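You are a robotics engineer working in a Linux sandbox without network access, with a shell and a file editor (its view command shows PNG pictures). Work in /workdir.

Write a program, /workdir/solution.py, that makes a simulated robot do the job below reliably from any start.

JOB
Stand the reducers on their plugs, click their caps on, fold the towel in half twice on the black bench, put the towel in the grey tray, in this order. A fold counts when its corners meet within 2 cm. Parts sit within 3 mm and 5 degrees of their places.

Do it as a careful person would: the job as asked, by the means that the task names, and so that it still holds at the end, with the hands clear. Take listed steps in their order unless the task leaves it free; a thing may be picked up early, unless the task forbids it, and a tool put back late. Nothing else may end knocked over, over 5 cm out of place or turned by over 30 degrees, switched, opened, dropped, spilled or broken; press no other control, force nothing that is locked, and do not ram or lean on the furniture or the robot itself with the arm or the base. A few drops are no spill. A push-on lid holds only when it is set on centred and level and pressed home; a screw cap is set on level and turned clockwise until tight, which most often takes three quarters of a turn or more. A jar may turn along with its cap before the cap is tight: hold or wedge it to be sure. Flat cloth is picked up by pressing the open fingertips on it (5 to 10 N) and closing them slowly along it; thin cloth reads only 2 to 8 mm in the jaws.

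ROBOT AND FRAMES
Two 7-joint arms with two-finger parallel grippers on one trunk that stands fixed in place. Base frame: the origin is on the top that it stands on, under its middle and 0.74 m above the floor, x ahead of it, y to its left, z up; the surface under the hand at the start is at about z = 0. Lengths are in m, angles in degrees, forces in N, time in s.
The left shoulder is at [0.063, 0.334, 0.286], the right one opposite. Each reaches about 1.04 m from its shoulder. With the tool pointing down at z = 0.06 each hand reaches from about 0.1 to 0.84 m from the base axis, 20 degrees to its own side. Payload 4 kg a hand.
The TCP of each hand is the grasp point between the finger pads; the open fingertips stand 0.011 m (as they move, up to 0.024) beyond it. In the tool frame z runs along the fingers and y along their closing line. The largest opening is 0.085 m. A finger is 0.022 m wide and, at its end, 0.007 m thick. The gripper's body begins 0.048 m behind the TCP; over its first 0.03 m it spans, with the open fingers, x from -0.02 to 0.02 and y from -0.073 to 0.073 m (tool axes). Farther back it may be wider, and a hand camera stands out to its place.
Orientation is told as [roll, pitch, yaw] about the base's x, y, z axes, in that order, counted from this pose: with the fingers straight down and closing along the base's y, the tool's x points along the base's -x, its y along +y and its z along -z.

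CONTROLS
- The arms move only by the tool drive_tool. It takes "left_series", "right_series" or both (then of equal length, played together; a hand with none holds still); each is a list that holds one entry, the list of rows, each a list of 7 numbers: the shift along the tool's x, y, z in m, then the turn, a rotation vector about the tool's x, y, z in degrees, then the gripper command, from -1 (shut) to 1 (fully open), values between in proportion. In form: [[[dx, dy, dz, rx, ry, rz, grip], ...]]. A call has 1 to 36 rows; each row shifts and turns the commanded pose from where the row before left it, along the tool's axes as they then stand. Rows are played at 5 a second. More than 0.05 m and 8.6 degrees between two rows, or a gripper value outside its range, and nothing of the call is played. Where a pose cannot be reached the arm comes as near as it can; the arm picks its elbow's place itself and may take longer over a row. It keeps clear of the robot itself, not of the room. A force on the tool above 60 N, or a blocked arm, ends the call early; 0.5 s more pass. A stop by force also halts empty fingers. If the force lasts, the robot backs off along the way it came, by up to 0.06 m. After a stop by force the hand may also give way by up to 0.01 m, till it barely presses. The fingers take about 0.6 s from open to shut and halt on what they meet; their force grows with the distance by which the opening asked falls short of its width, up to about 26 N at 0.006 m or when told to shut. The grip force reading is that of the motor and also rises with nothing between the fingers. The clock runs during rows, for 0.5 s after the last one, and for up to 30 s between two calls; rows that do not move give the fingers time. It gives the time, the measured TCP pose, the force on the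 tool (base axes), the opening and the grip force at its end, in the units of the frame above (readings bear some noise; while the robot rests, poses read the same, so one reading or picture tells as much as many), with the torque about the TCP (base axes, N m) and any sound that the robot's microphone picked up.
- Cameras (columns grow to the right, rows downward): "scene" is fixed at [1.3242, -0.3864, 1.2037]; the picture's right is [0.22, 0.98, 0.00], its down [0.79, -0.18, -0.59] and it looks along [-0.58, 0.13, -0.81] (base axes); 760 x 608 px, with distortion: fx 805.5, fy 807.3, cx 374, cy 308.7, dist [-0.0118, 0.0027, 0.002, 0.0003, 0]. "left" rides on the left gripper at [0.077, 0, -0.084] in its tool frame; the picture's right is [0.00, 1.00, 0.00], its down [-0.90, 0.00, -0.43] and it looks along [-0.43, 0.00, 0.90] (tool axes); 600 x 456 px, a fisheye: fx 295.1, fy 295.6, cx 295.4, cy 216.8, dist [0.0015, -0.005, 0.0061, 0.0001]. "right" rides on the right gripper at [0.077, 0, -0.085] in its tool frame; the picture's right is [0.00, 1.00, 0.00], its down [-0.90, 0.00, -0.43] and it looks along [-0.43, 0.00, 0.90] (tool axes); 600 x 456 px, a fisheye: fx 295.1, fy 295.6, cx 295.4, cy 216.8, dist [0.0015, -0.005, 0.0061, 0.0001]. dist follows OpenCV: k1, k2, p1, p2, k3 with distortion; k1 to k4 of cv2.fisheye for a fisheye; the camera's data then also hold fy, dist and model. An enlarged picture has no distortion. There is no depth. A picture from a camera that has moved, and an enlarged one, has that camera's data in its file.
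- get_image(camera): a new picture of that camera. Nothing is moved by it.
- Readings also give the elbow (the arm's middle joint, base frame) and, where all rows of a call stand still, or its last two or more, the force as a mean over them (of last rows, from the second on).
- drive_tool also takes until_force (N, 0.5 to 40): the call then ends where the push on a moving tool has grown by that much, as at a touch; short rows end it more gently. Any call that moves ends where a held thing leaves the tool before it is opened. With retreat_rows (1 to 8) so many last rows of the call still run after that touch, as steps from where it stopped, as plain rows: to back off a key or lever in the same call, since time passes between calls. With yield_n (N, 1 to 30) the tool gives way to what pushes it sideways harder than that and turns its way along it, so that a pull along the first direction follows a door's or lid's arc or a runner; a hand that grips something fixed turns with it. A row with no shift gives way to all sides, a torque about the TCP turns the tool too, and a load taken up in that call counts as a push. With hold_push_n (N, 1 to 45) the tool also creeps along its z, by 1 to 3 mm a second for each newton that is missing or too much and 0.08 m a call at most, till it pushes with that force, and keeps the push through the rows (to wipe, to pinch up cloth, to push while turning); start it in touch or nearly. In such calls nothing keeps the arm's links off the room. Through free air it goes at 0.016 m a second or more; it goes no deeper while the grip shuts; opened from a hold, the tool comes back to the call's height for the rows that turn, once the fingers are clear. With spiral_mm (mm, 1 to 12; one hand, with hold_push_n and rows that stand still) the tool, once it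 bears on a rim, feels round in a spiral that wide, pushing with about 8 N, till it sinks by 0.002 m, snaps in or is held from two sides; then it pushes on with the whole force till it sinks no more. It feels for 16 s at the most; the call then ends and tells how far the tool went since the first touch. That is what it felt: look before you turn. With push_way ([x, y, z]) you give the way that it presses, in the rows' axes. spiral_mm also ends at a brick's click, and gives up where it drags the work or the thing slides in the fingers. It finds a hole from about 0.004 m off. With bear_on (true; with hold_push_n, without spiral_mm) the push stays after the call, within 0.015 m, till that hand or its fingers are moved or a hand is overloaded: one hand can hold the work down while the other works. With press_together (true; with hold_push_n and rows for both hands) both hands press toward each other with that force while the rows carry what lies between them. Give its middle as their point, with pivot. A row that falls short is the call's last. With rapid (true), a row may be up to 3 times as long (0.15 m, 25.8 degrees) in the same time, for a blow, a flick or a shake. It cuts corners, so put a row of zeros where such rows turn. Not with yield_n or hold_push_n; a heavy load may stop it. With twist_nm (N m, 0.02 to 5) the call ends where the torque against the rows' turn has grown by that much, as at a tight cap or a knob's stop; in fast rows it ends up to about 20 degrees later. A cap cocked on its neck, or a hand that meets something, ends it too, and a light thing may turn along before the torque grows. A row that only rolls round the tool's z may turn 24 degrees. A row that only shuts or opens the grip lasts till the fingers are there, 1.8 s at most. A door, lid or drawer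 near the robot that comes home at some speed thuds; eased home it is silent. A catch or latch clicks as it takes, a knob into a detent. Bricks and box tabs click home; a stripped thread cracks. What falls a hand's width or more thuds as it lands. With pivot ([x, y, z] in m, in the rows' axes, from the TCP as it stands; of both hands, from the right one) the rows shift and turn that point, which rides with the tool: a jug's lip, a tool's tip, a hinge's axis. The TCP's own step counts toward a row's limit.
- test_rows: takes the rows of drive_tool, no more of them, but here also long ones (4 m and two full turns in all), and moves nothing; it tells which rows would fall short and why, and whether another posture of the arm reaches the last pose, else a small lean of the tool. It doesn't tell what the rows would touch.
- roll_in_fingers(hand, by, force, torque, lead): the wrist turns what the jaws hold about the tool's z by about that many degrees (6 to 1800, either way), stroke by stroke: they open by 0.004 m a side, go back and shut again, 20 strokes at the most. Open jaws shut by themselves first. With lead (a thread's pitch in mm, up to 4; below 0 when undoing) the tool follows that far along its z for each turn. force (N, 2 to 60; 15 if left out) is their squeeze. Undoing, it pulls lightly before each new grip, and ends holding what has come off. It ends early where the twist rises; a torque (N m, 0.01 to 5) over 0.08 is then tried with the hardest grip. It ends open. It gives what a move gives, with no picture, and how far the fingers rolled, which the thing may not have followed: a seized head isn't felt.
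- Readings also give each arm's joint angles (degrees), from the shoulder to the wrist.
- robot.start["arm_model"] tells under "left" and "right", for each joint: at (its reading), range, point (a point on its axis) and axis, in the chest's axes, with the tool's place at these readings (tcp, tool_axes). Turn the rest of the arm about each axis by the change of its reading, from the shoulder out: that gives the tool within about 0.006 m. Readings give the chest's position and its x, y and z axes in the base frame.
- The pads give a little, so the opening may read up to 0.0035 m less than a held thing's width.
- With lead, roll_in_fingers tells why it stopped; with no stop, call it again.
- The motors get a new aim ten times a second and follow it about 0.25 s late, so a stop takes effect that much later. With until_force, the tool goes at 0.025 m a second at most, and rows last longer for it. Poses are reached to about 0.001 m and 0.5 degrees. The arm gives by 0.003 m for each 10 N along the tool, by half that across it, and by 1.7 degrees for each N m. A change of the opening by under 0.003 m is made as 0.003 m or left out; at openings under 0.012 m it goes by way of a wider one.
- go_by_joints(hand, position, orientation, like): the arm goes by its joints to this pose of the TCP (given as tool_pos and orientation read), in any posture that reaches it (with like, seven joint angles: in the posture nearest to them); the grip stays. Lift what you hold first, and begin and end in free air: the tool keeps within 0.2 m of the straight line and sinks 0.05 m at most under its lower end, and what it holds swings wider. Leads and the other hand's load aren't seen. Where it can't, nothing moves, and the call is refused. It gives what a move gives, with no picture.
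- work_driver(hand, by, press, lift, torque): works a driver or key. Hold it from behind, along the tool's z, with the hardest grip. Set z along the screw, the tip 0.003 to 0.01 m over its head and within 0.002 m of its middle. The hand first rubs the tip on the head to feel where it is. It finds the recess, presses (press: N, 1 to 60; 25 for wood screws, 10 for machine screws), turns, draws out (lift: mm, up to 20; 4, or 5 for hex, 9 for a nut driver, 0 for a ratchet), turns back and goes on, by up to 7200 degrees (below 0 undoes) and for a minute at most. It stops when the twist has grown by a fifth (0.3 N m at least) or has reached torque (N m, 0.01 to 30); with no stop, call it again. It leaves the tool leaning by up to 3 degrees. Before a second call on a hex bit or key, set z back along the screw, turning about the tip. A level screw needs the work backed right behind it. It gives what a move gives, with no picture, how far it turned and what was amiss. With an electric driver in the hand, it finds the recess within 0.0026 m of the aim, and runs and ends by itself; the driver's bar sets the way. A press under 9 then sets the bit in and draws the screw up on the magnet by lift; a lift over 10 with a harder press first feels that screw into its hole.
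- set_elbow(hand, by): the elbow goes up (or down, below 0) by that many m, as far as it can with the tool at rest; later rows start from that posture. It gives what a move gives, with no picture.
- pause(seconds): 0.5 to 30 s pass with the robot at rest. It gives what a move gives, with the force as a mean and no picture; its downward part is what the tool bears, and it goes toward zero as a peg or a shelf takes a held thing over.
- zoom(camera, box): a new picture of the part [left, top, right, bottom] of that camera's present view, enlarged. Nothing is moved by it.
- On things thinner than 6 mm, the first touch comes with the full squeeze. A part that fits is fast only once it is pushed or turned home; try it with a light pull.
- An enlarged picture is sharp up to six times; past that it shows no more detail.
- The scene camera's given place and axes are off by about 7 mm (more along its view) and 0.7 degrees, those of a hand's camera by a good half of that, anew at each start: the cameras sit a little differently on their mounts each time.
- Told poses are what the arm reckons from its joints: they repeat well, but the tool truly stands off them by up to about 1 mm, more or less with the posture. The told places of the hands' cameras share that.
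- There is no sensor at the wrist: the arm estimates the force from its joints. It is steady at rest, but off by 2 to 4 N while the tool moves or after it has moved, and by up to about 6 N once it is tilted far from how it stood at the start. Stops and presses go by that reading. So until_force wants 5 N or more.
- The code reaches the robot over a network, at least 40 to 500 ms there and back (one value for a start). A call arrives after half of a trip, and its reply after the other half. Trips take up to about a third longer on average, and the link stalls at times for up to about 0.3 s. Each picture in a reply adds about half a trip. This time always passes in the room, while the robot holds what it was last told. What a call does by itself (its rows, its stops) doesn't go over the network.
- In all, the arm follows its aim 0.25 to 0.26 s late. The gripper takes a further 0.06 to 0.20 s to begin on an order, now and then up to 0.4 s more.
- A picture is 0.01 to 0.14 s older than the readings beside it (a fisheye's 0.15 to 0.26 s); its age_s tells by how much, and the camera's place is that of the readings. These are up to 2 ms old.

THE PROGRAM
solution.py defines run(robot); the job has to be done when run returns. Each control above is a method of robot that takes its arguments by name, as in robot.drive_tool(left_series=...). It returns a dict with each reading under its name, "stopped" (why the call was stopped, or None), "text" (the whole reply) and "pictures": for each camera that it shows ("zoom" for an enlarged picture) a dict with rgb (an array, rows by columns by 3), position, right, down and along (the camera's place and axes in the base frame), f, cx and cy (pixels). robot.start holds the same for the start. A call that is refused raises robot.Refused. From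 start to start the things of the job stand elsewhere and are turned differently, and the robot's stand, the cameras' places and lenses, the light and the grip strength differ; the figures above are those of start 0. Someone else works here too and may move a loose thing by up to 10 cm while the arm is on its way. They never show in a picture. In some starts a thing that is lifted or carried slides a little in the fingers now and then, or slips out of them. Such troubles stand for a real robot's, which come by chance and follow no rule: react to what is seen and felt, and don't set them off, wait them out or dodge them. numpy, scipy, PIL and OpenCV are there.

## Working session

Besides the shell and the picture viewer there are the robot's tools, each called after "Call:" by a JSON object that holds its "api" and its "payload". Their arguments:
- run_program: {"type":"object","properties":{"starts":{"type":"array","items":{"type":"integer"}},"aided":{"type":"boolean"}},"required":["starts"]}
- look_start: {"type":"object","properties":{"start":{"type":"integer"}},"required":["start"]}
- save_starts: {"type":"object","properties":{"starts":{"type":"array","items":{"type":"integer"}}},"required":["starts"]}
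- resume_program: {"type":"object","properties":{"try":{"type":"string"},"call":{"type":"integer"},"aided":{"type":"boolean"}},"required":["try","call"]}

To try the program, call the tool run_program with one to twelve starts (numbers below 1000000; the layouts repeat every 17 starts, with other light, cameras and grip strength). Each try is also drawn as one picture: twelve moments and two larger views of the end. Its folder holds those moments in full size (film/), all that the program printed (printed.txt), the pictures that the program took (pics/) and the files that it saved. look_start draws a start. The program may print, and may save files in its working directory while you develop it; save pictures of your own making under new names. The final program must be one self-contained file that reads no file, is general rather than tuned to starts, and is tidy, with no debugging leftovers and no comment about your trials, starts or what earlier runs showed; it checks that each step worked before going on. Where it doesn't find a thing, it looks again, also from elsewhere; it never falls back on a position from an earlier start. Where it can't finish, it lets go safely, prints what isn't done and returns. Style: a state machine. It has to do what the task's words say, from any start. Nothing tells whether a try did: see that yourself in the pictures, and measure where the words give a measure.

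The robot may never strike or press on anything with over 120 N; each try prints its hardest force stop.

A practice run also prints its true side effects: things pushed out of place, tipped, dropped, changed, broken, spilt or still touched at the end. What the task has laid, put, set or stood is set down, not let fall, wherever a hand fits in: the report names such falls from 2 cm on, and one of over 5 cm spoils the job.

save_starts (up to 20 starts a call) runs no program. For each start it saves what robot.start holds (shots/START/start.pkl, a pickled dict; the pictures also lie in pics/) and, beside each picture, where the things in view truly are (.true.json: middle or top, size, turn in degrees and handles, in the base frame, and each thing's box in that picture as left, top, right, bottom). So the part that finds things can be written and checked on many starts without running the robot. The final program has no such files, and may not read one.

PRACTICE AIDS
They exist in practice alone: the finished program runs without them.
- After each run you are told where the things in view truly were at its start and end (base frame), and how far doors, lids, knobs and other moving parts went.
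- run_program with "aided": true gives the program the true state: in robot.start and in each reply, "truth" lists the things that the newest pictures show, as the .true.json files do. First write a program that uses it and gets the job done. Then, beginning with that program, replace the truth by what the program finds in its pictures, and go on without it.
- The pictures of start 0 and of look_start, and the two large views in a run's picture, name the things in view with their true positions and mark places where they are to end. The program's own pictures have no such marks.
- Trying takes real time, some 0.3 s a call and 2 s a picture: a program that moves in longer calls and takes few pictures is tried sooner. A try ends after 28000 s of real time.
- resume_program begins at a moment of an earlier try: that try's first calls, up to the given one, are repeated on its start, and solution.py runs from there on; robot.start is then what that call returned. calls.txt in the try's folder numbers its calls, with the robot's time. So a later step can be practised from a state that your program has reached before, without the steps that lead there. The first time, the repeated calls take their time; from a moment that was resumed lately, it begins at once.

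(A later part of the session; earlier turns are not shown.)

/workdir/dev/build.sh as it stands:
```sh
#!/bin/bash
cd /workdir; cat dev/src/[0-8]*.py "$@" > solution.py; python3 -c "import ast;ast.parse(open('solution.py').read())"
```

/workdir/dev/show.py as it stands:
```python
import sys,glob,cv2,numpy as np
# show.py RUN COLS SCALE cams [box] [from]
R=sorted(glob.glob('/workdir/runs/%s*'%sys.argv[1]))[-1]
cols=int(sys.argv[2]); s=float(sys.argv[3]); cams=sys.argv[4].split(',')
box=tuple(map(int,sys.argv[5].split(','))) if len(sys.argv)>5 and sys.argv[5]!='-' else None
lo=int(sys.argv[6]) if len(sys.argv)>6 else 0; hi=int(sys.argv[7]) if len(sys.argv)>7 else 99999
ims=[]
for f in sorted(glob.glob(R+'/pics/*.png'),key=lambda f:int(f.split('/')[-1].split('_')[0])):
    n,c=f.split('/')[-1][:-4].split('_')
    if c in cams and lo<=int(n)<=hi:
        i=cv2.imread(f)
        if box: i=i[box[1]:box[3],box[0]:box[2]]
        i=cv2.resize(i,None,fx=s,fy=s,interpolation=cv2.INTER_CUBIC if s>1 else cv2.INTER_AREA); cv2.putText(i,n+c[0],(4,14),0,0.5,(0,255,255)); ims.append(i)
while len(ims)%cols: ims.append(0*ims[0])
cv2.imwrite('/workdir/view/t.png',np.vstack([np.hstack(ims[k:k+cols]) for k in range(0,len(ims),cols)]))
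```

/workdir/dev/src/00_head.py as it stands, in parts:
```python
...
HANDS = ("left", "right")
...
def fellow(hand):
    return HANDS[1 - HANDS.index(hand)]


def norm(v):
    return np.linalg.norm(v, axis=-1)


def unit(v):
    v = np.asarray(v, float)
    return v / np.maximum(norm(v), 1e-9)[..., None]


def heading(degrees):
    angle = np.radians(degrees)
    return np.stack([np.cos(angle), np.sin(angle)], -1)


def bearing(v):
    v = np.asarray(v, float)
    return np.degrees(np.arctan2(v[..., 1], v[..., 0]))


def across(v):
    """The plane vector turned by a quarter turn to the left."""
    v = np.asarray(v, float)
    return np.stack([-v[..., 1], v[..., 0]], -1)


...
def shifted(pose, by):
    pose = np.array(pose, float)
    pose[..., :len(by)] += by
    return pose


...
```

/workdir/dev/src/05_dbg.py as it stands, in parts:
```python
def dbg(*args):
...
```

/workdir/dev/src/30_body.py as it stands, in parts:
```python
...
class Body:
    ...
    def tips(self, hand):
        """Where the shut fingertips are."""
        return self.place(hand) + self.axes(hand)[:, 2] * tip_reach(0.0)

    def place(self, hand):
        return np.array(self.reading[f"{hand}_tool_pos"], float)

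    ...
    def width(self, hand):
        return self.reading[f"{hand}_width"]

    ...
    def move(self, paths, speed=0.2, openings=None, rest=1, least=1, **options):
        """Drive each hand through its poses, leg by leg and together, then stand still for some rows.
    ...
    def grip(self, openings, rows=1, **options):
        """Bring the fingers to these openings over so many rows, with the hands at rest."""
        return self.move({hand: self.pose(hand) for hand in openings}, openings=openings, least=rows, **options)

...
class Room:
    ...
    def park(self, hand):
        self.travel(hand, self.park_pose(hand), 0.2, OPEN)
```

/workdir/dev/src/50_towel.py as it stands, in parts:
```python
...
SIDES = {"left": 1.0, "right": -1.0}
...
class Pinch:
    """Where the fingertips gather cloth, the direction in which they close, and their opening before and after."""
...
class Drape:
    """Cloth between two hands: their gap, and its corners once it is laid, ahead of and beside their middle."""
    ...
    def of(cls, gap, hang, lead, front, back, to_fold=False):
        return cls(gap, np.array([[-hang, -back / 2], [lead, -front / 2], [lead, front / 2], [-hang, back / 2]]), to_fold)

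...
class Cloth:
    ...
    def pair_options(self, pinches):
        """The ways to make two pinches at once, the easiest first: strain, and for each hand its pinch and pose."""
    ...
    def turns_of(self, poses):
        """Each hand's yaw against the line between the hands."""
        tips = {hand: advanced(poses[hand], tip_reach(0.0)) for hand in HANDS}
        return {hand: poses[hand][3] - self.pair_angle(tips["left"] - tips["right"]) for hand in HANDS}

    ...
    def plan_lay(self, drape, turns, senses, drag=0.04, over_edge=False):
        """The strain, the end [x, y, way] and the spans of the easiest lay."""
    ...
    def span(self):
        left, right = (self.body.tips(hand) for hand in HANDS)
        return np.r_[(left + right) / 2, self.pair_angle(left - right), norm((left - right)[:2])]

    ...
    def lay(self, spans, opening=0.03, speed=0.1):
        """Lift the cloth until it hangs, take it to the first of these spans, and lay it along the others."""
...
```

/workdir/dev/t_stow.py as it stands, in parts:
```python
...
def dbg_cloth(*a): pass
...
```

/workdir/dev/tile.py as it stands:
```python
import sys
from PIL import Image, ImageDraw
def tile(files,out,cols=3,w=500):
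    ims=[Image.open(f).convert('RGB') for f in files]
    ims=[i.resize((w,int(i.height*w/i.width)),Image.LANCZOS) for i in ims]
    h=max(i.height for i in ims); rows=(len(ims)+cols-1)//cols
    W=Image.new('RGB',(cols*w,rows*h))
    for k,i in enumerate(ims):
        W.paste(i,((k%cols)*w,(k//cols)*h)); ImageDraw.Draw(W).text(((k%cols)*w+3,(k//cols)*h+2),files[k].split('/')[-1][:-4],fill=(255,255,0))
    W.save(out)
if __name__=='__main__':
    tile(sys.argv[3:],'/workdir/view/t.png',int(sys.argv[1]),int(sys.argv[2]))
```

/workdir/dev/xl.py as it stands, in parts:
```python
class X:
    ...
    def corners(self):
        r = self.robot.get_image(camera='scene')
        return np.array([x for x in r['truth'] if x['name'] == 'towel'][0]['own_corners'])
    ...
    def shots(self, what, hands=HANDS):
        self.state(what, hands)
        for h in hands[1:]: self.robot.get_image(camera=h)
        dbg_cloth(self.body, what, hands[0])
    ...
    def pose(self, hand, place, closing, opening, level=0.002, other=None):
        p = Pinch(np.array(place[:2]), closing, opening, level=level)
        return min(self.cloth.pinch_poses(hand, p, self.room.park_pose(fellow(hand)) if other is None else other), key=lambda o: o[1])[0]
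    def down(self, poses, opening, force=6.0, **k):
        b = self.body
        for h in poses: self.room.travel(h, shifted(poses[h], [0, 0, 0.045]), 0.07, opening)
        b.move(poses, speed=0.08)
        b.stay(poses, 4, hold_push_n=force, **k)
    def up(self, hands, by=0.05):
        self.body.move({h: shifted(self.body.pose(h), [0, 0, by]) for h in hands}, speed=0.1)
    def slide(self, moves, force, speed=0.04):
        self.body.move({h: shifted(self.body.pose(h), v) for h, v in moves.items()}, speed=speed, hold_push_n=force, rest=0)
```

```bash
cd /workdir; cut -c1-230 runs/049_start0/dbg.txt; ls runs/049_start0/pics/*.png | xargs -n1 basename | tr '\n' ' '; python3 dev/tile.py 3 480 runs/049_start0/pics/*zoom*.png
```

```text
layout 0
2.7 [0.259 -0.216 225.1] [[0.584 0.110 0.403 135.1 0.222] [0.584 0.110 0.012 135.1 0.222] [0.273 -0.202 0.012 135.1 0.222] [0.259 -0.216 0.008 135.1 0.222]]
  carried [0.585 0.110 0.402 135.1 0.219] miss [1.5 0.008 -1.2 -0.016 -2.6] [3.3 2.7] None
    [hang] [[0.656 0.015 0.415] [0.486 0.191 0.406] [0.481 0.255 0.083] [0.657 0.052 0.059]] sides [0.245 0.329 0.270 0.358] diag [0.445 0.411] open 0.130 top 0.432
  carried [0.582 0.109 0.012 135.1 0.222] miss [-1.5 -1.1 0.251 0.055 0.456] [3.3 2.7] None
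    [low] [[0.660 0.017 0.032] [0.482 0.190 0.015] [0.463 0.248 -0.307] [0.643 0.047 -0.334]] sides [0.249 0.328 0.271 0.368] diag [0.455 0.410] open 0.130 top 0.041
  carried [0.357 -0.119 0.011 135.5 0.222] miss [0.143 -0.609 1.6 0.441 0.197] [3.3 2.7] None
    [in] [[0.435 -0.210 0.030] [0.256 -0.037 0.014] [0.443 0.182 -0.059] [0.638 0.004 -0.066]] sides [0.249 0.297 0.264 0.310] diag [0.402 0.392] open 0.670 top 0.041
  carried [0.325 -0.150 0.009 135.0 0.222] miss [0.633 0.649 -0.050 -0.067 0.430] [3.3 2.7] None
    [in] [[0.403 -0.242 0.028] [0.224 -0.068 0.012] [0.471 0.180 -0.018] [0.653 0.015 -0.018]] sides [0.250 0.351 0.246 0.361] diag [0.430 0.438] open 0.790 top 0.039
  carried [0.291 -0.184 0.009 135.1 0.222] miss [-0.245 -0.685 0.652 0.038 -0.436] [3.3 2.7] None
    [in] [[0.369 -0.275 0.028] [0.191 -0.102 0.012] [0.448 0.157 0.001] [0.622 -0.019 0.020]] sides [0.249 0.365 0.248 0.360] diag [0.440 0.439] open 0.820 top 0.039
  carried [0.259 -0.215 0.008 135.2 0.222] miss [-0.200 0.611 -0.418 0.099 0.172] [3.3 2.7] None
    [in] [[0.338 -0.307 0.027] [0.158 -0.133 0.010] [0.415 0.125 0.001] [0.589 -0.051 0.020]] sides [0.251 0.364 0.248 0.359] diag [0.440 0.439] open 0.820 top 0.038
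392_scene.png 394_scene.png 395_zoom.png 397_scene.png 399_scene.png 400_zoom.png 402_scene.png 403_zoom.png 405_scene.png 406_zoom.png 408_scene.png 409_zoom.png 
```

View /workdir/view/t.png

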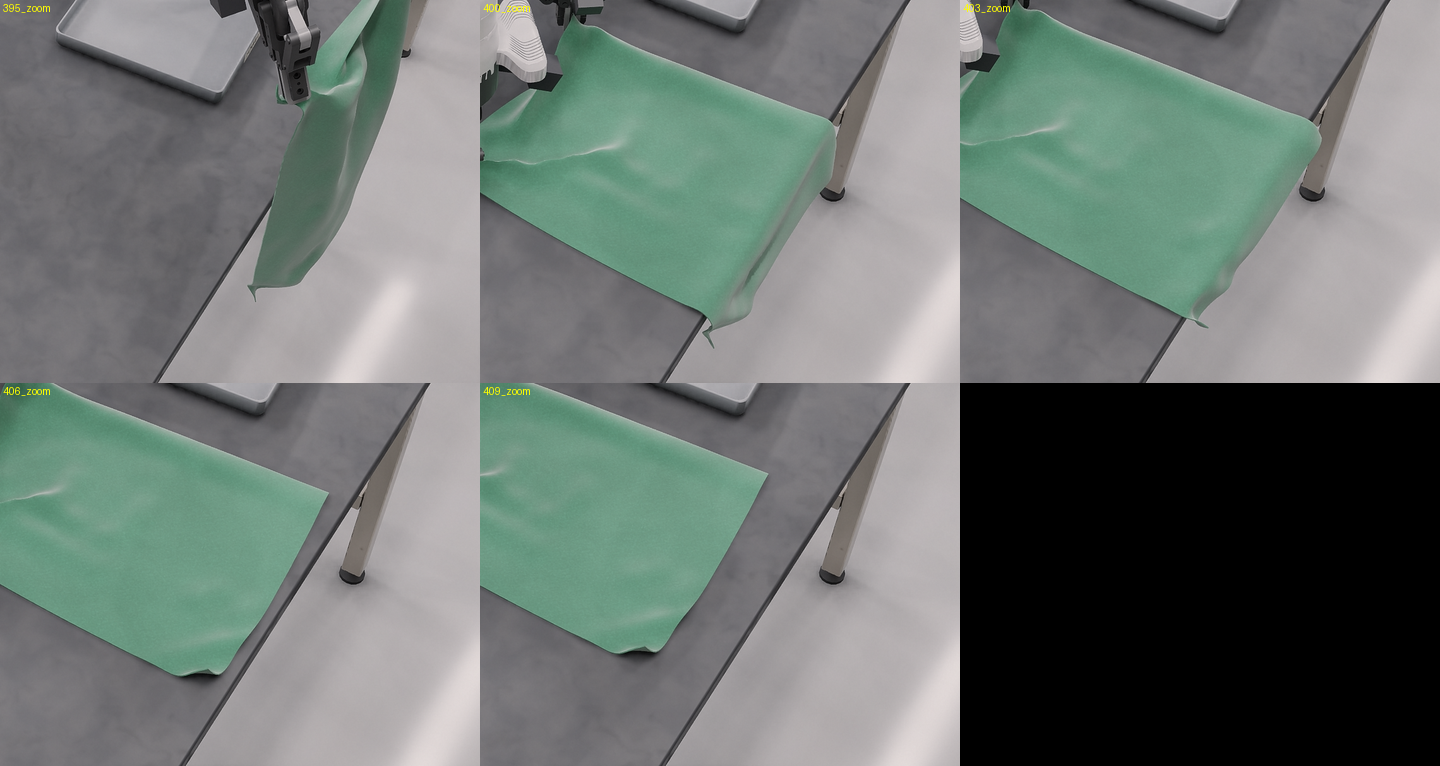

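```bash
cd /workdir; cat > dev/x2.py <<'E'

def run(robot):
    x = X(robot); body, room = x.body, x.room
    body.grip({h: 0.03 for h in HANDS})
    x.up(HANDS); x.shots('free')
    for B in ({'left': 1, 'right': 0}, {'left': 2, 'right': 3}):
        c = x.corners()
        edge = unit(c[1, :2] - c[0, :2]); back = across(edge) * (-1 if B['left'] == 1 else 1)
        if B['left'] == 2: c[3, :2] = c[2, :2] - 0.29 * edge
        mid = (c[B['left'], :2] + c[B['right'], :2]) / 2
        P = {h: x.pose(h, mid + SIDES[h] * 0.075 * edge + 0.022 * back, bearing(edge), 0.0) for h in B}
        x.down(P, 0.0, 5.0); x.shots('down')
        for k in range(2):
            x.slide({h: SIDES[h] * 0.035 * edge for h in B}, 5.0); x.shots('slid')
        x.up(HANDS); x.shots('free')
    dbg_cloth(body, 'end')
E
./dev/build.sh dev/h0.py dev/xl.py dev/x2.py
```

```text
(no output)
```

Call:
{"api": "resume_program", "payload": {"try": "046_start0", "call": 343, "aided": true}}

```text
start 0: the program ran to its end; ended at 557 s after 38 calls; force stops 0; side effects: none; picture: runs/050_start0/film.png
truly, at the start (base frame, m): large reducer middle [0.805, -0.401, 0.023], turned -83.0 degrees; large reducer middle [0.718, -0.228, 0.023], turned -55.0 degrees; large reducer middle [0.387, -0.254, 0.023], turned -158.0 degrees; small reducer middle [0.684, -0.306, 0.02], turned 96.0 degrees; small reducer middle [0.812, -0.285, 0.02], turned -21.0 degrees; small reducer middle [0.52, 0.029, 0.02], turned -91.0 degrees; red dust cap middle [0.512, -0.146, 0.006], turned -63.0 degrees; red dust cap middle [0.616, -0.102, 0.006], turned 61.0 degrees; red dust cap middle [0.555, -0.222, 0.006], turned 106.0 degrees; yellow dust cap middle [0.495, -0.305, 0.006], turned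 42.0 degrees; yellow dust cap middle [0.421, 0.016, 0.006], turned 32.0 degrees; yellow dust cap middle [0.446, 0.079, 0.006], turned 170.0 degrees; towel middle [0.345, -0.087, 0.021], its own corners [[0.435, -0.16, 0.01], [0.35, -0.189, 0.001], [0.306, -0.098, 0.023], [0.37, 0.016, 0.001]], 27% lying open; black bench top [0.341, -0.225, 0.0], turned 135.0 degrees; towel tray top [0.153, 0.121, 0.004], turned 139.0 degrees; fittings leaflet middle [0.32, -0.529, 0.133], turned 127.0 degrees
truly, at the end (base frame, m): large reducer middle [0.647, -0.485, 0.035], turned -92.0 degrees; large reducer middle [0.541, -0.379, 0.035], turned -62.0 degrees; large reducer middle [0.594, -0.432, 0.035], turned -153.0 degrees; small reducer middle [0.591, -0.328, 0.032], turned 94.0 degrees; small reducer middle [0.697, -0.435, 0.032], turned -20.0 degrees; small reducer middle [0.644, -0.382, 0.032], turned -94.0 degrees; red dust cap middle [0.594, -0.432, 0.054], turned -67.0 degrees; red dust cap middle [0.647, -0.485, 0.054], turned 61.0 degrees; red dust cap middle [0.541, -0.379, 0.054], turned 122.0 degrees; yellow dust cap middle [0.591, -0.328, 0.049], turned 90.0 degrees; yellow dust cap middle [0.697, -0.435, 0.049], turned 25.0 degrees; yellow dust cap middle [0.644, -0.382, 0.049], turned 135.0 degrees; towel middle [0.403, -0.122, 0.001], its own corners [[0.373, -0.363, 0.011], [0.167, -0.161, 0.001], [0.423, 0.12, 0.001], [0.581, -0.076, 0.001]], 94% lying open; black bench top [0.341, -0.225, 0.0], turned 135.0 degrees; towel tray top [0.153, 0.121, 0.004], turned 139.0 degrees; grey tray middle [0.153, 0.121, 0.013], turned 139.0 degrees
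```

```bash
cd /workdir; grep -v "^    " runs/050_start0/dbg.txt | cut -c1-130; grep "^    " runs/050_start0/dbg.txt | cut -c1-200 | tail -7; python3 dev/show.py 050 6 0.7 left,right 120,60,480,340
```

```text
layout 0
free l [0.213 -0.173 0.059] [-0.200 1.0 -1.1] 30.3 r [0.368 -0.324 0.057] [1.3 0.200 -0.400] 30.0 None
down l [0.236 -0.186 0.001] [0.100 3.3 6.0] 0.000 r [0.340 -0.295 0.001] [-0.600 0.200 5.3] 0.000 None
slid l [0.215 -0.163 0.001] [4.1 -2.1 3.7] 0.000 r [0.362 -0.318 0.002] [-3.1 4.2 6.8] 0.000 None
slid l [0.190 -0.138 0.002] [4.0 -0.400 5.0] 0.000 r [0.387 -0.344 0.002] [-1.3 3.7 4.2] 0.000 None
free l [0.188 -0.135 0.048] [0.000 2.8 -0.400] 0.000 r [0.388 -0.345 0.051] [0.200 -0.600 0.500] 0.000 None
down l [0.452 0.054 0.002] [-0.200 1.2 4.5] 0.000 r [0.560 -0.049 0.001] [0.700 0.600 6.0] 0.000 None
slid l [0.429 0.077 0.002] [2.4 -1.4 5.4] 0.000 r [0.582 -0.070 0.003] [-1.9 4.1 5.5] 0.000 None
slid l [0.403 0.103 0.002] [1.1 0.400 5.2] 0.000 r [0.610 -0.099 -0.000] [0.700 -0.700 1.6] 0.000 None
free l [0.401 0.104 0.049] [0.800 1.3 -0.600] 0.000 r [0.609 -0.098 0.050] [0.500 0.800 -0.500] 0.000 None
    [slid] [[0.374 -0.361 0.003] [0.152 -0.163 0.001] [0.415 0.118 0.001] [0.570 -0.076 0.001]] sides [0.297 0.385 0.248 0.346] diag [0.481 0.427] open 0.960 top 0.014
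    [free] [[0.357 -0.359 0.012] [0.150 -0.159 0.001] [0.416 0.119 0.001] [0.570 -0.076 0.001]] sides [0.288 0.385 0.248 0.354] diag [0.482 0.428] open 0.960 top 0.015
    [down] [[0.357 -0.359 0.012] [0.150 -0.159 0.001] [0.417 0.119 0.001] [0.569 -0.075 0.001]] sides [0.288 0.385 0.246 0.355] diag [0.482 0.427] open 0.960 top 0.013
    [slid] [[0.362 -0.362 0.011] [0.160 -0.155 0.001] [0.423 0.113 0.011] [0.585 -0.081 0.000]] sides [0.289 0.376 0.253 0.359] diag [0.479 0.431] open 0.960 top 0.017
    [slid] [[0.373 -0.363 0.011] [0.167 -0.160 0.001] [0.415 0.118 0.001] [0.581 -0.079 0.001]] sides [0.289 0.373 0.258 0.352] diag [0.483 0.422] open 0.940 top 0.011
    [free] [[0.373 -0.363 0.011] [0.167 -0.161 0.001] [0.423 0.120 0.001] [0.581 -0.076 0.001]] sides [0.289 0.380 0.252 0.355] diag [0.486 0.423] open 0.940 top 0.013
    [end] [[0.373 -0.363 0.011] [0.167 -0.161 0.001] [0.423 0.120 0.001] [0.581 -0.076 0.001]] sides [0.289 0.380 0.252 0.355] diag [0.486 0.423] open 0.940 top 0.013
```

View /workdir/view/t.png

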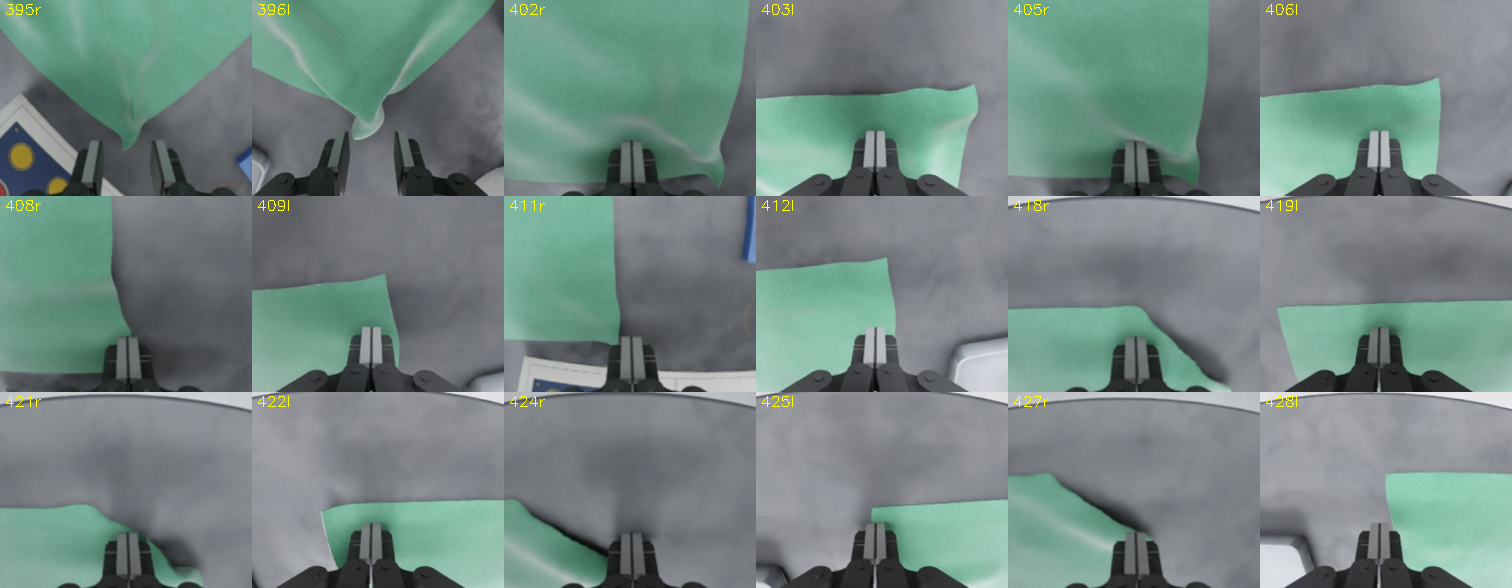

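```bash
cd /workdir; tail -3 runs/050_start0/calls.txt; cat > dev/x3.py <<'E'

def run(robot):
    x = X(robot); body, room = x.body, x.room
    room.park('left')
    c = x.corners()
    edge = unit(c[1, :2] - c[0, :2]); back = unit(c[2, :2] - c[1, :2])
    goal = c[2, :2] - 0.29 * edge
    inward = unit(edge - back)
    h = 'right'
    P = {h: x.pose(h, goal + 0.038 * inward, bearing(inward), 0.0)}
    x.down(P, 0.0, 5.0); x.shots('down', [h])
    for k in range(3):
        x.slide({h: 0.025 * inward}, 5.0); x.shots('slid', [h])
    x.up([h]); x.shots('free', [h])
E
./dev/build.sh dev/h0.py dev/xl.py dev/x3.py
```

```text
379 556.4 s get_image
380 556.6 s get_image
381 556.9 s get_image
```

Call:
{"api": "resume_program", "payload": {"try": "050_start0", "call": 381, "aided": true}}

```text
start 0: the program ran to its end; ended at 573 s after 15 calls; force stops 0; side effects: none; picture: runs/051_start0/film.png
truly, at the start (base frame, m): large reducer middle [0.805, -0.401, 0.023], turned -83.0 degrees; large reducer middle [0.718, -0.228, 0.023], turned -55.0 degrees; large reducer middle [0.387, -0.254, 0.023], turned -158.0 degrees; small reducer middle [0.684, -0.306, 0.02], turned 96.0 degrees; small reducer middle [0.812, -0.285, 0.02], turned -21.0 degrees; small reducer middle [0.52, 0.029, 0.02], turned -91.0 degrees; red dust cap middle [0.512, -0.146, 0.006], turned -63.0 degrees; red dust cap middle [0.616, -0.102, 0.006], turned 61.0 degrees; red dust cap middle [0.555, -0.222, 0.006], turned 106.0 degrees; yellow dust cap middle [0.495, -0.305, 0.006], turned 42.0 degrees; yellow dust cap middle [0.421, 0.016, 0.006], turned 32.0 degrees; yellow dust cap middle [0.446, 0.079, 0.006], turned 170.0 degrees; towel middle [0.345, -0.087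, 0.021], its own corners [[0.435, -0.16, 0.01], [0.35, -0.189, 0.001], [0.306, -0.098, 0.023], [0.37, 0.016, 0.001]], 27% lying open; black bench top [0.341, -0.225, 0.0], turned 135.0 degrees; towel tray top [0.153, 0.121, 0.004], turned 139.0 degrees; fittings leaflet middle [0.32, -0.529, 0.133], turned 127.0 degrees
truly, at the end (base frame, m): large reducer middle [0.647, -0.485, 0.035], turned -92.0 degrees; large reducer middle [0.541, -0.379, 0.035], turned -62.0 degrees; large reducer middle [0.594, -0.432, 0.035], turned -153.0 degrees; small reducer middle [0.591, -0.328, 0.032], turned 94.0 degrees; small reducer middle [0.697, -0.435, 0.032], turned -20.0 degrees; small reducer middle [0.644, -0.382, 0.032], turned -94.0 degrees; red dust cap middle [0.594, -0.432, 0.054], turned -67.0 degrees; red dust cap middle [0.647, -0.485, 0.054], turned 61.0 degrees; red dust cap middle [0.541, -0.379, 0.054], turned 122.0 degrees; yellow dust cap middle [0.591, -0.328, 0.049], turned 90.0 degrees; yellow dust cap middle [0.697, -0.435, 0.049], turned 25.0 degrees; yellow dust cap middle [0.644, -0.382, 0.049], turned 135.0 degrees; towel middle [0.395, -0.122, 0.003], its own corners [[0.373, -0.363, 0.011], [0.166, -0.161, 0.001], [0.423, 0.12, 0.001], [0.513, -0.081, 0.001]], 85% lying open; black bench top [0.341, -0.225, 0.0], turned 135.0 degrees; grey tray middle [0.153, 0.121, 0.013], turned 139.0 degrees
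```

```bash
cd /workdir; cut -c1-200 runs/051_start0/dbg.txt; python3 dev/show.py 051 5 0.8 left,right 120,60,480,340
```

```text
layout 0
down r [0.593 -0.084 0.002] [-0.700 0.700 5.3] 0.000 None
    [down] [[0.373 -0.363 0.011] [0.167 -0.161 0.001] [0.423 0.120 0.001] [0.582 -0.077 0.001]] sides [0.289 0.380 0.253 0.354] diag [0.486 0.423] open 0.940 top 0.011
slid r [0.568 -0.085 0.002] [1.3 0.000 3.6] 0.000 None
    [slid] [[0.373 -0.363 0.011] [0.166 -0.161 0.001] [0.423 0.120 0.001] [0.557 -0.080 0.001]] sides [0.289 0.381 0.241 0.338] diag [0.486 0.399] open 0.920 top 0.018
slid r [0.544 -0.086 0.002] [1.2 1.2 5.6] 0.000 None
    [slid] [[0.373 -0.363 0.011] [0.166 -0.161 0.001] [0.423 0.120 0.001] [0.533 -0.081 0.001]] sides [0.289 0.381 0.229 0.324] diag [0.486 0.376] open 0.880 top 0.023
slid r [0.519 -0.086 0.002] [1.4 0.400 6.1] 0.000 None
    [slid] [[0.373 -0.363 0.011] [0.166 -0.161 0.001] [0.423 0.120 0.001] [0.508 -0.081 0.001]] sides [0.289 0.381 0.218 0.313] diag [0.486 0.351] open 0.840 top 0.028
free r [0.517 -0.086 0.050] [1.5 0.400 0.000] 0.000 None
    [free] [[0.373 -0.363 0.011] [0.166 -0.161 0.001] [0.423 0.120 0.001] [0.513 -0.081 0.001]] sides [0.289 0.381 0.220 0.315] diag [0.486 0.356] open 0.850 top 0.027
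```

View /workdir/view/t.png

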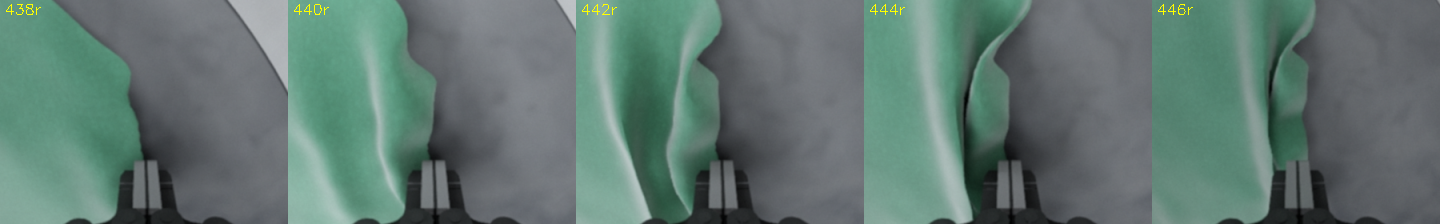

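```bash
cd /workdir; cat >> dev/xl.py <<'E'
    def tip_pinch(self, h, place, inward, outer, opening, keep, gathered=0.0, rise=0.0, force=6.0):
        b = self.body
        P = {h: self.pose(h, place[:2] + (outer + opening / 2) * inward, bearing(inward), opening)}
        self.down(P, opening, force)
        b.move({h: shifted(b.pose(h), keep * (opening - gathered) / 2 * inward)}, openings={h: gathered}, least=5, hold_push_n=force, rest=0)
        if gathered:
            b.move({h: shifted(b.pose(h), [0, 0, rise])}, rest=0)
            b.grip({h: 0.0}, rest=0)
        self.up([h], 0.05)
E
cat > dev/x3.py <<'E'

def run(robot):
    x = X(robot); body, room = x.body, x.room
    V = [(-0.008, 0.04, 0, 0, 0), (-0.003, 0.034, 1, 0, 0), (0.003, 0.03, 1, 0, 0), (0.008, 0.03, 1, 0, 0), (0.003, 0.03, 0, 0, 0), (0.003, 0.034, 1, 0.009, 0.004),(-0.008, 0.04, 1, 0, 0)]
    for h, k in (('left', 1), ('left', 2)):
        room.park(fellow(h))
        for v in (V if k == 2 else V[::-1]):
            c = x.corners(); inward = unit(unit(c[1, :2] - c[0, :2]) * -1 + unit(c[2, :2] - c[1, :2]) * (1 if k == 1 else -1))
            x.tip_pinch(h, c[k], inward, *v)
            r = robot.get_image(camera=h); c1 = x.corners()
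            d = c1[k] - body.tips(h); w = body.width(h) * 1e3
            body.move({h: shifted(body.pose(h), np.r_[-0.01 * inward, -0.044])}, speed=0.1)
            body.grip({h: 0.03}); x.up([h], 0.04)
            robot.get_image(camera=h); c2 = x.corners()
            dbg(k, np.array(v) * [1e3, 1e3, 1, 1e3, 1e3], 'w', w, 'tip in', d[:2] @ inward * 1e3, 'up', d[2] * 1e3, 'after z', c2[k, 2] * 1e3, 'to other', norm(c2[k] - c2[3 - k]) * 1e3)
E
./dev/build.sh dev/h0.py dev/xl.py dev/x3.py
```

```text
(no output)
```

Call:
{"api": "resume_program", "payload": {"try": "050_start0", "call": 381, "aided": true}}

```text
start 0: the program ran to its end; ended at 759 s after 189 calls; force stops 0; side effects: none; picture: runs/052_start0/film.png
truly, at the start (base frame, m): large reducer middle [0.805, -0.401, 0.023], turned -83.0 degrees; large reducer middle [0.718, -0.228, 0.023], turned -55.0 degrees; large reducer middle [0.387, -0.254, 0.023], turned -158.0 degrees; small reducer middle [0.684, -0.306, 0.02], turned 96.0 degrees; small reducer middle [0.812, -0.285, 0.02], turned -21.0 degrees; small reducer middle [0.52, 0.029, 0.02], turned -91.0 degrees; red dust cap middle [0.512, -0.146, 0.006], turned -63.0 degrees; red dust cap middle [0.616, -0.102, 0.006], turned 61.0 degrees; red dust cap middle [0.555, -0.222, 0.006], turned 106.0 degrees; yellow dust cap middle [0.495, -0.305, 0.006], turned 42.0 degrees; yellow dust cap middle [0.421, 0.016, 0.006], turned 32.0 degrees; yellow dust cap middle [0.446, 0.079, 0.006], turned 170.0 degrees; towel middle [0.345, -0.087, 0.021], its own corners [[0.435, -0.16, 0.01], [0.35, -0.189, 0.001], [0.306, -0.098, 0.023], [0.37, 0.016, 0.001]], 27% lying open; black bench top [0.341, -0.225, 0.0], turned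 135.0 degrees; towel tray top [0.153, 0.121, 0.004], turned 139.0 degrees; fittings leaflet middle [0.32, -0.529, 0.133], turned 127.0 degrees
truly, at the end (base frame, m): large reducer middle [0.647, -0.485, 0.035], turned -92.0 degrees; large reducer middle [0.541, -0.379, 0.035], turned -62.0 degrees; large reducer middle [0.594, -0.432, 0.035], turned -153.0 degrees; small reducer middle [0.591, -0.328, 0.032], turned 94.0 degrees; small reducer middle [0.697, -0.435, 0.032], turned -20.0 degrees; small reducer middle [0.644, -0.382, 0.032], turned -94.0 degrees; red dust cap middle [0.594, -0.432, 0.054], turned -67.0 degrees; red dust cap middle [0.647, -0.485, 0.054], turned 61.0 degrees; red dust cap middle [0.541, -0.379, 0.054], turned 122.0 degrees; yellow dust cap middle [0.591, -0.328, 0.049], turned 90.0 degrees; yellow dust cap middle [0.697, -0.435, 0.049], turned 25.0 degrees; yellow dust cap middle [0.644, -0.382, 0.049], turned 135.0 degrees; towel middle [0.349, -0.085, 0.001], its own corners [[0.323, -0.327, 0.011], [0.117, -0.129, 0.001], [0.371, 0.15, 0.001], [0.528, -0.038, 0.001]], 98% lying open; black bench top [0.341, -0.225, 0.0], turned 135.0 degrees; towel tray top [0.153, 0.121, 0.004], turned 139.0 degrees; grey tray middle [0.153, 0.121, 0.013], turned 139.0 degrees
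```

```bash
cd /workdir; cut -c1-200 runs/052_start0/dbg.txt; python3 dev/show.py 052 8 0.7 left,right 160,130,440,330
```

```text
layout 0
1 [-8.0 40.0 1.0 0.000 0.000] w 2.1 tip in -1.1 up -0.200 after z 1.0 to other 374.6
1 [3.0 34.0 1.0 9.0 4.0] w 2.4 tip in -11.9 up -9.4 after z 1.0 to other 382.0
1 [3.0 30.0 0.000 0.000 0.000] w 2.4 tip in -3.9 up -10.0 after z 1.0 to other 384.0
1 [8.0 30.0 1.0 0.000 0.000] w 2.4 tip in -4.3 up -10.2 after z 1.0 to other 379.1
1 [3.0 30.0 1.0 0.000 0.000] w 2.7 tip in -4.7 up -9.3 after z 1.0 to other 376.4
1 [-3.0 34.0 1.0 0.000 0.000] w 2.4 tip in -7.1 up -6.4 after z 1.0 to other 379.1
1 [-8.0 40.0 0.000 0.000 0.000] w 2.4 tip in -3.0 up -3.6 after z 1.0 to other 386.1
2 [-8.0 40.0 0.000 0.000 0.000] w 0.000 tip in -20.7 up -47.9 after z 1.0 to other 381.9
2 [-3.0 34.0 1.0 0.000 0.000] w 2.1 tip in 0.073 up -0.500 after z 1.0 to other 377.0
2 [3.0 30.0 1.0 0.000 0.000] w 0.000 tip in -32.9 up -48.1 after z 1.0 to other 378.4
2 [8.0 30.0 1.0 0.000 0.000] w 0.000 tip in -40.4 up -48.7 after z 1.0 to other 378.4
2 [3.0 30.0 0.000 0.000 0.000] w 0.000 tip in -30.5 up -48.9 after z 1.0 to other 379.9
2 [3.0 34.0 1.0 9.0 4.0] w 0.000 tip in -35.6 up -51.9 after z 1.0 to other 379.2
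2 [-8.0 40.0 1.0 0.000 0.000] w 2.1 tip in -0.562 up -0.900 after z 1.0 to other 377.3
```

View /workdir/view/t.png

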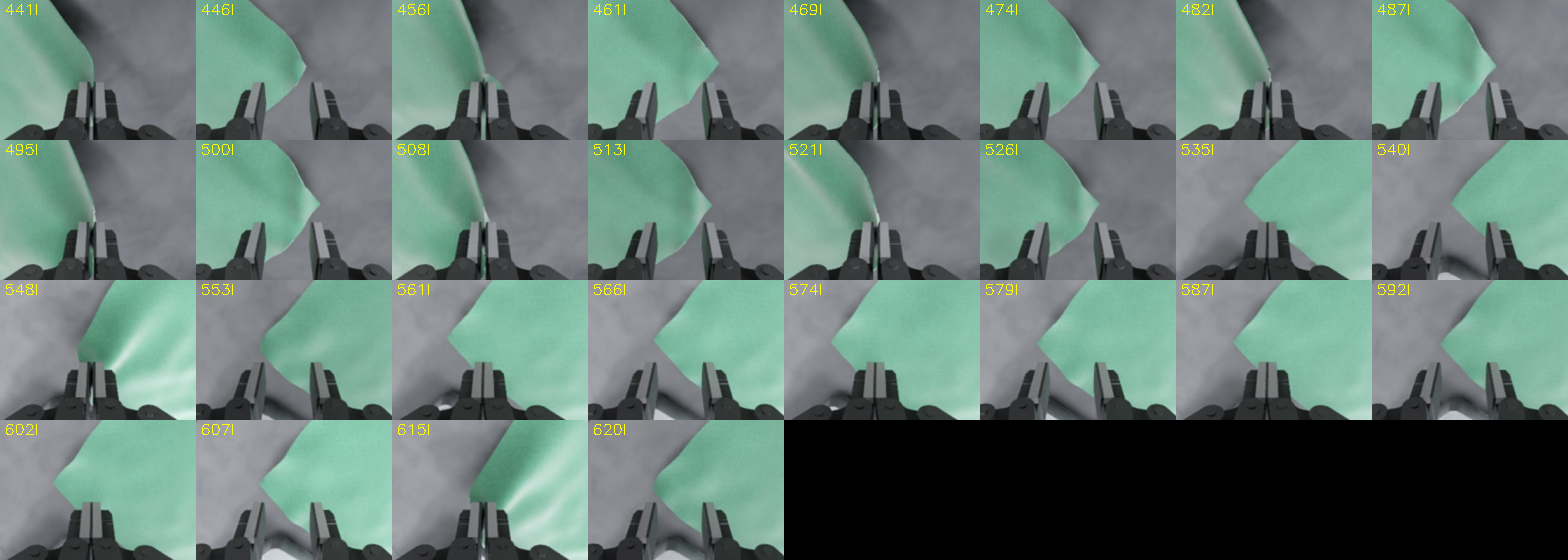

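```bash
cd /workdir; cat > dev/x3.py <<'E'

def run(robot):
    x = X(robot); body, room, cloth = x.body, x.room, x.cloth
    c = x.corners(); edge = unit(c[1, :2] - c[0, :2]); back = unit(c[2, :2] - c[1, :2])
    I = {'left': unit(back - edge), 'right': unit(back + edge)}; K = {'left': 1, 'right': 0}
    op = 0.044
    P = {h: x.pose(h, c[K[h], :2] + 0.011 * I[h], bearing(I[h]), op) for h in HANDS}
    x.down(P, op, 6.0)
    body.move({h: shifted(body.pose(h), op / 2 * I[h]) for h in HANDS}, openings={h: 0.0 for h in HANDS}, least=5, hold_push_n=6.0, rest=0)
    x.up(HANDS, 0.015); x.shots('pinched')
    cloth.hands = list(HANDS); cloth.turns = cloth.turns_of({h: body.pose(h) for h in HANDS})
    dbg(cloth.span())
    drape = Drape.of(0.245, 0.365, 0.02, 0.29, 0.29)
    cost, end, spans = cloth.plan_lay(drape, cloth.turns, [-1]); dbg(cost, end)
    cloth.lay(spans); x.shots('free')
    room.park('left'); room.park('right'); robot.zoom(camera='scene', box=[280, 130, 620, 400])
    c = x.corners()[:, :2]
    edge = unit(c[1] - c[0]); back = across(edge) * np.sign(across(edge) @ (c[2] - c[1])); mid = (c[0] + c[1]) / 2 + 0.18 * back
    for a, b in ((1, 1), (-1, 1)):
        d = (a * 0.145 * edge + b * 0.19 * back)
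        pin = [Pinch(mid + s * (d - 0.09 * unit(a * edge + b * back)), bearing(a * edge + b * back), 0.0) for s in (1, -1)]
        strain, shared, poses = cloth.pair_options(pin)[0]; dbg(strain)
        x.down(poses, 0.0, 5.0); x.shots('down')
        x.slide({h: 0.08 * heading(shared[h].closing) * np.sign(heading(shared[h].closing) @ (shared[h].place - mid)) for h in HANDS}, 5.0); x.shots('slid')
        x.up(HANDS); x.shots('free')
    room.park('left'); room.park('right'); robot.zoom(camera='scene', box=[280, 130, 620, 400])
E
./dev/build.sh dev/h0.py dev/xl.py dev/x3.py
```

```text
(no output)
```

Call:
{"api": "resume_program", "payload": {"try": "050_start0", "call": 381, "aided": true}}

```text
start 0: the program ran to its end; ended at 634 s after 50 calls; force stops 0; side effects: none; picture: runs/053_start0/film.png
truly, at the start (base frame, m): large reducer middle [0.805, -0.401, 0.023], turned -83.0 degrees; large reducer middle [0.718, -0.228, 0.023], turned -55.0 degrees; large reducer middle [0.387, -0.254, 0.023], turned -158.0 degrees; small reducer middle [0.684, -0.306, 0.02], turned 96.0 degrees; small reducer middle [0.812, -0.285, 0.02], turned -21.0 degrees; small reducer middle [0.52, 0.029, 0.02], turned -91.0 degrees; red dust cap middle [0.512, -0.146, 0.006], turned -63.0 degrees; red dust cap middle [0.616, -0.102, 0.006], turned 61.0 degrees; red dust cap middle [0.555, -0.222, 0.006], turned 106.0 degrees; yellow dust cap middle [0.495, -0.305, 0.006], turned 42.0 degrees; yellow dust cap middle [0.421, 0.016, 0.006], turned 32.0 degrees; yellow dust cap middle [0.446, 0.079, 0.006], turned 170.0 degrees; towel middle [0.345, -0.087, 0.021], its own corners [[0.435, -0.16, 0.01], [0.35, -0.189, 0.001], [0.306, -0.098,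 0.023], [0.37, 0.016, 0.001]], 27% lying open; black bench top [0.341, -0.225, 0.0], turned 135.0 degrees; towel tray top [0.153, 0.121, 0.004], turned 139.0 degrees; fittings leaflet middle [0.32, -0.529, 0.133], turned 127.0 degrees
truly, at the end (base frame, m): large reducer middle [0.647, -0.485, 0.035], turned -92.0 degrees; large reducer middle [0.541, -0.379, 0.035], turned -62.0 degrees; large reducer middle [0.594, -0.432, 0.035], turned -153.0 degrees; small reducer middle [0.591, -0.328, 0.032], turned 94.0 degrees; small reducer middle [0.697, -0.435, 0.032], turned -20.0 degrees; small reducer middle [0.644, -0.382, 0.032], turned -94.0 degrees; red dust cap middle [0.594, -0.432, 0.054], turned -67.0 degrees; red dust cap middle [0.647, -0.485, 0.054], turned 61.0 degrees; red dust cap middle [0.541, -0.379, 0.054], turned 122.0 degrees; yellow dust cap middle [0.591, -0.328, 0.049], turned 90.0 degrees; yellow dust cap middle [0.697, -0.435, 0.049], turned 25.0 degrees; yellow dust cap middle [0.644, -0.382, 0.049], turned 135.0 degrees; towel middle [0.449, -0.015, 0.003], its own corners [[0.639, -0.037, 0.026], [0.462, 0.174, 0.003], [0.219, -0.042, 0.001], [0.426, -0.227, 0.001]], 81% lying open; black bench top [0.341, -0.225, 0.0], turned 135.0 degrees; towel tray top [0.153, 0.121, 0.004], turned 139.0 degrees; fittings leaflet middle [0.32, -0.529, 0.133], turned 127.0 degrees
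```

```bash
cd /workdir; cut -c1-200 runs/053_start0/dbg.txt; python3 dev/tile.py 2 560 runs/053_start0/pics/*zoom*.png; cp view/t.png view/a.png; python3 dev/show.py 053 4 0.8 left,right 125,100,475,330;  python3 -c "
import cv2,numpy as np
a=cv2.imread('view/a.png');t=cv2.imread('view/t.png');cv2.imwrite('view/t.png',np.vstack([a[:,:1120],t[:,:1120]]))"
```

```text
layout 0
pinched l [0.200 -0.159 0.013] [-1.7 1.2 -0.200] 2.4 r [0.372 -0.329 0.015] [0.600 -0.500 0.100] 2.1 None
    [pinched] [[0.373 -0.329 0.023] [0.199 -0.159 0.013] [0.423 0.120 0.001] [0.581 -0.076 0.001]] sides [0.243 0.358 0.252 0.328] diag [0.452 0.391] open 0.930 top 0.023
[0.286 -0.244 0.014 135.4 0.242]
1.8 [0.545 0.029 45.1]
  carried [0.244 -0.273 0.395 135.2 0.244] miss [-0.611 -0.580 0.051 0.164 -0.538] [2.4 2.1] None
    [hang] [[0.331 -0.358 0.403] [0.157 -0.186 0.395] [0.149 -0.146 0.029] [0.350 -0.332 0.032]] sides [0.245 0.368 0.274 0.372] diag [0.467 0.436] open 0.140 top 0.406
  carried [0.547 0.028 0.009 135.4 0.243] miss [1.5 -0.343 0.850 0.323 -1.5] [2.4 2.1] None
    [laid] [[0.633 -0.057 0.018] [0.459 0.114 0.008] [0.191 -0.106 0.001] [0.388 -0.304 0.001]] sides [0.244 0.347 0.279 0.348] diag [0.445 0.424] open 0.910 top 0.019
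    [free] [[0.634 -0.069 0.028] [0.444 0.118 0.003] [0.191 -0.106 0.001] [0.388 -0.304 0.001]] sides [0.268 0.338 0.279 0.341] diag [0.445 0.426] open 0.910 top 0.028
free l [0.460 0.113 0.109] [-0.400 1.5 0.900] 30.3 r [0.634 -0.057 0.109] [1.5 1.0 1.2] 30.0 None
    [free] [[0.634 -0.069 0.028] [0.444 0.118 0.003] [0.191 -0.106 0.001] [0.388 -0.304 0.001]] sides [0.268 0.338 0.279 0.341] diag [0.445 0.426] open 0.910 top 0.028
4.3
down l [0.266 -0.137 0.001] [-2.2 1.9 4.9] 0.000 r [0.560 -0.071 0.001] [-0.600 1.5 4.3] 0.000 None
    [down] [[0.634 -0.069 0.028] [0.444 0.118 0.003] [0.191 -0.106 0.001] [0.388 -0.304 0.001]] sides [0.268 0.338 0.279 0.341] diag [0.445 0.426] open 0.910 top 0.028
slid l [0.190 -0.139 0.002] [4.5 1.1 4.6] 0.000 r [0.638 -0.070 0.001] [-3.7 0.900 6.9] 0.000 None
    [slid] [[0.671 -0.057 0.027] [0.435 0.087 0.003] [0.166 -0.101 0.001] [0.382 -0.272 0.001]] sides [0.278 0.328 0.275 0.361] diag [0.508 0.363] open 0.780 top 0.030
free l [0.186 -0.138 0.049] [0.700 1.6 -0.500] 0.000 r [0.639 -0.070 0.049] [-0.100 0.200 1.0] 0.000 None
    [free] [[0.664 -0.073 0.026] [0.455 0.100 0.003] [0.222 -0.085 0.001] [0.408 -0.279 0.001]] sides [0.272 0.298 0.269 0.330] diag [0.443 0.382] open 0.820 top 0.026
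1.6
down l [0.444 0.043 0.001] [-1.2 1.8 6.7] 0.000 r [0.382 -0.252 0.001] [0.700 -0.800 6.2] 0.000 None
    [down] [[0.664 -0.073 0.026] [0.455 0.100 0.003] [0.222 -0.085 0.001] [0.409 -0.290 0.001]] sides [0.272 0.298 0.277 0.336] diag [0.443 0.393] open 0.820 top 0.026
slid l [0.443 0.122 0.002] [-0.400 1.3 3.6] 0.000 r [0.382 -0.331 -0.000] [0.700 3.2 3.9] 0.000 None
    [slid] [[0.639 -0.037 0.026] [0.462 0.173 0.003] [0.219 -0.042 0.001] [0.426 -0.227 0.001]] sides [0.276 0.324 0.278 0.287] diag [0.421 0.402] open 0.810 top 0.033
free l [0.443 0.123 0.049] [-0.100 1.3 -0.600] 0.000 r [0.383 -0.331 0.050] [0.900 -0.900 0.700] 0.000 None
    [free] [[0.639 -0.037 0.026] [0.462 0.174 0.003] [0.219 -0.042 0.001] [0.426 -0.227 0.001]] sides [0.276 0.325 0.278 0.287] diag [0.421 0.403] open 0.810 top 0.033
```

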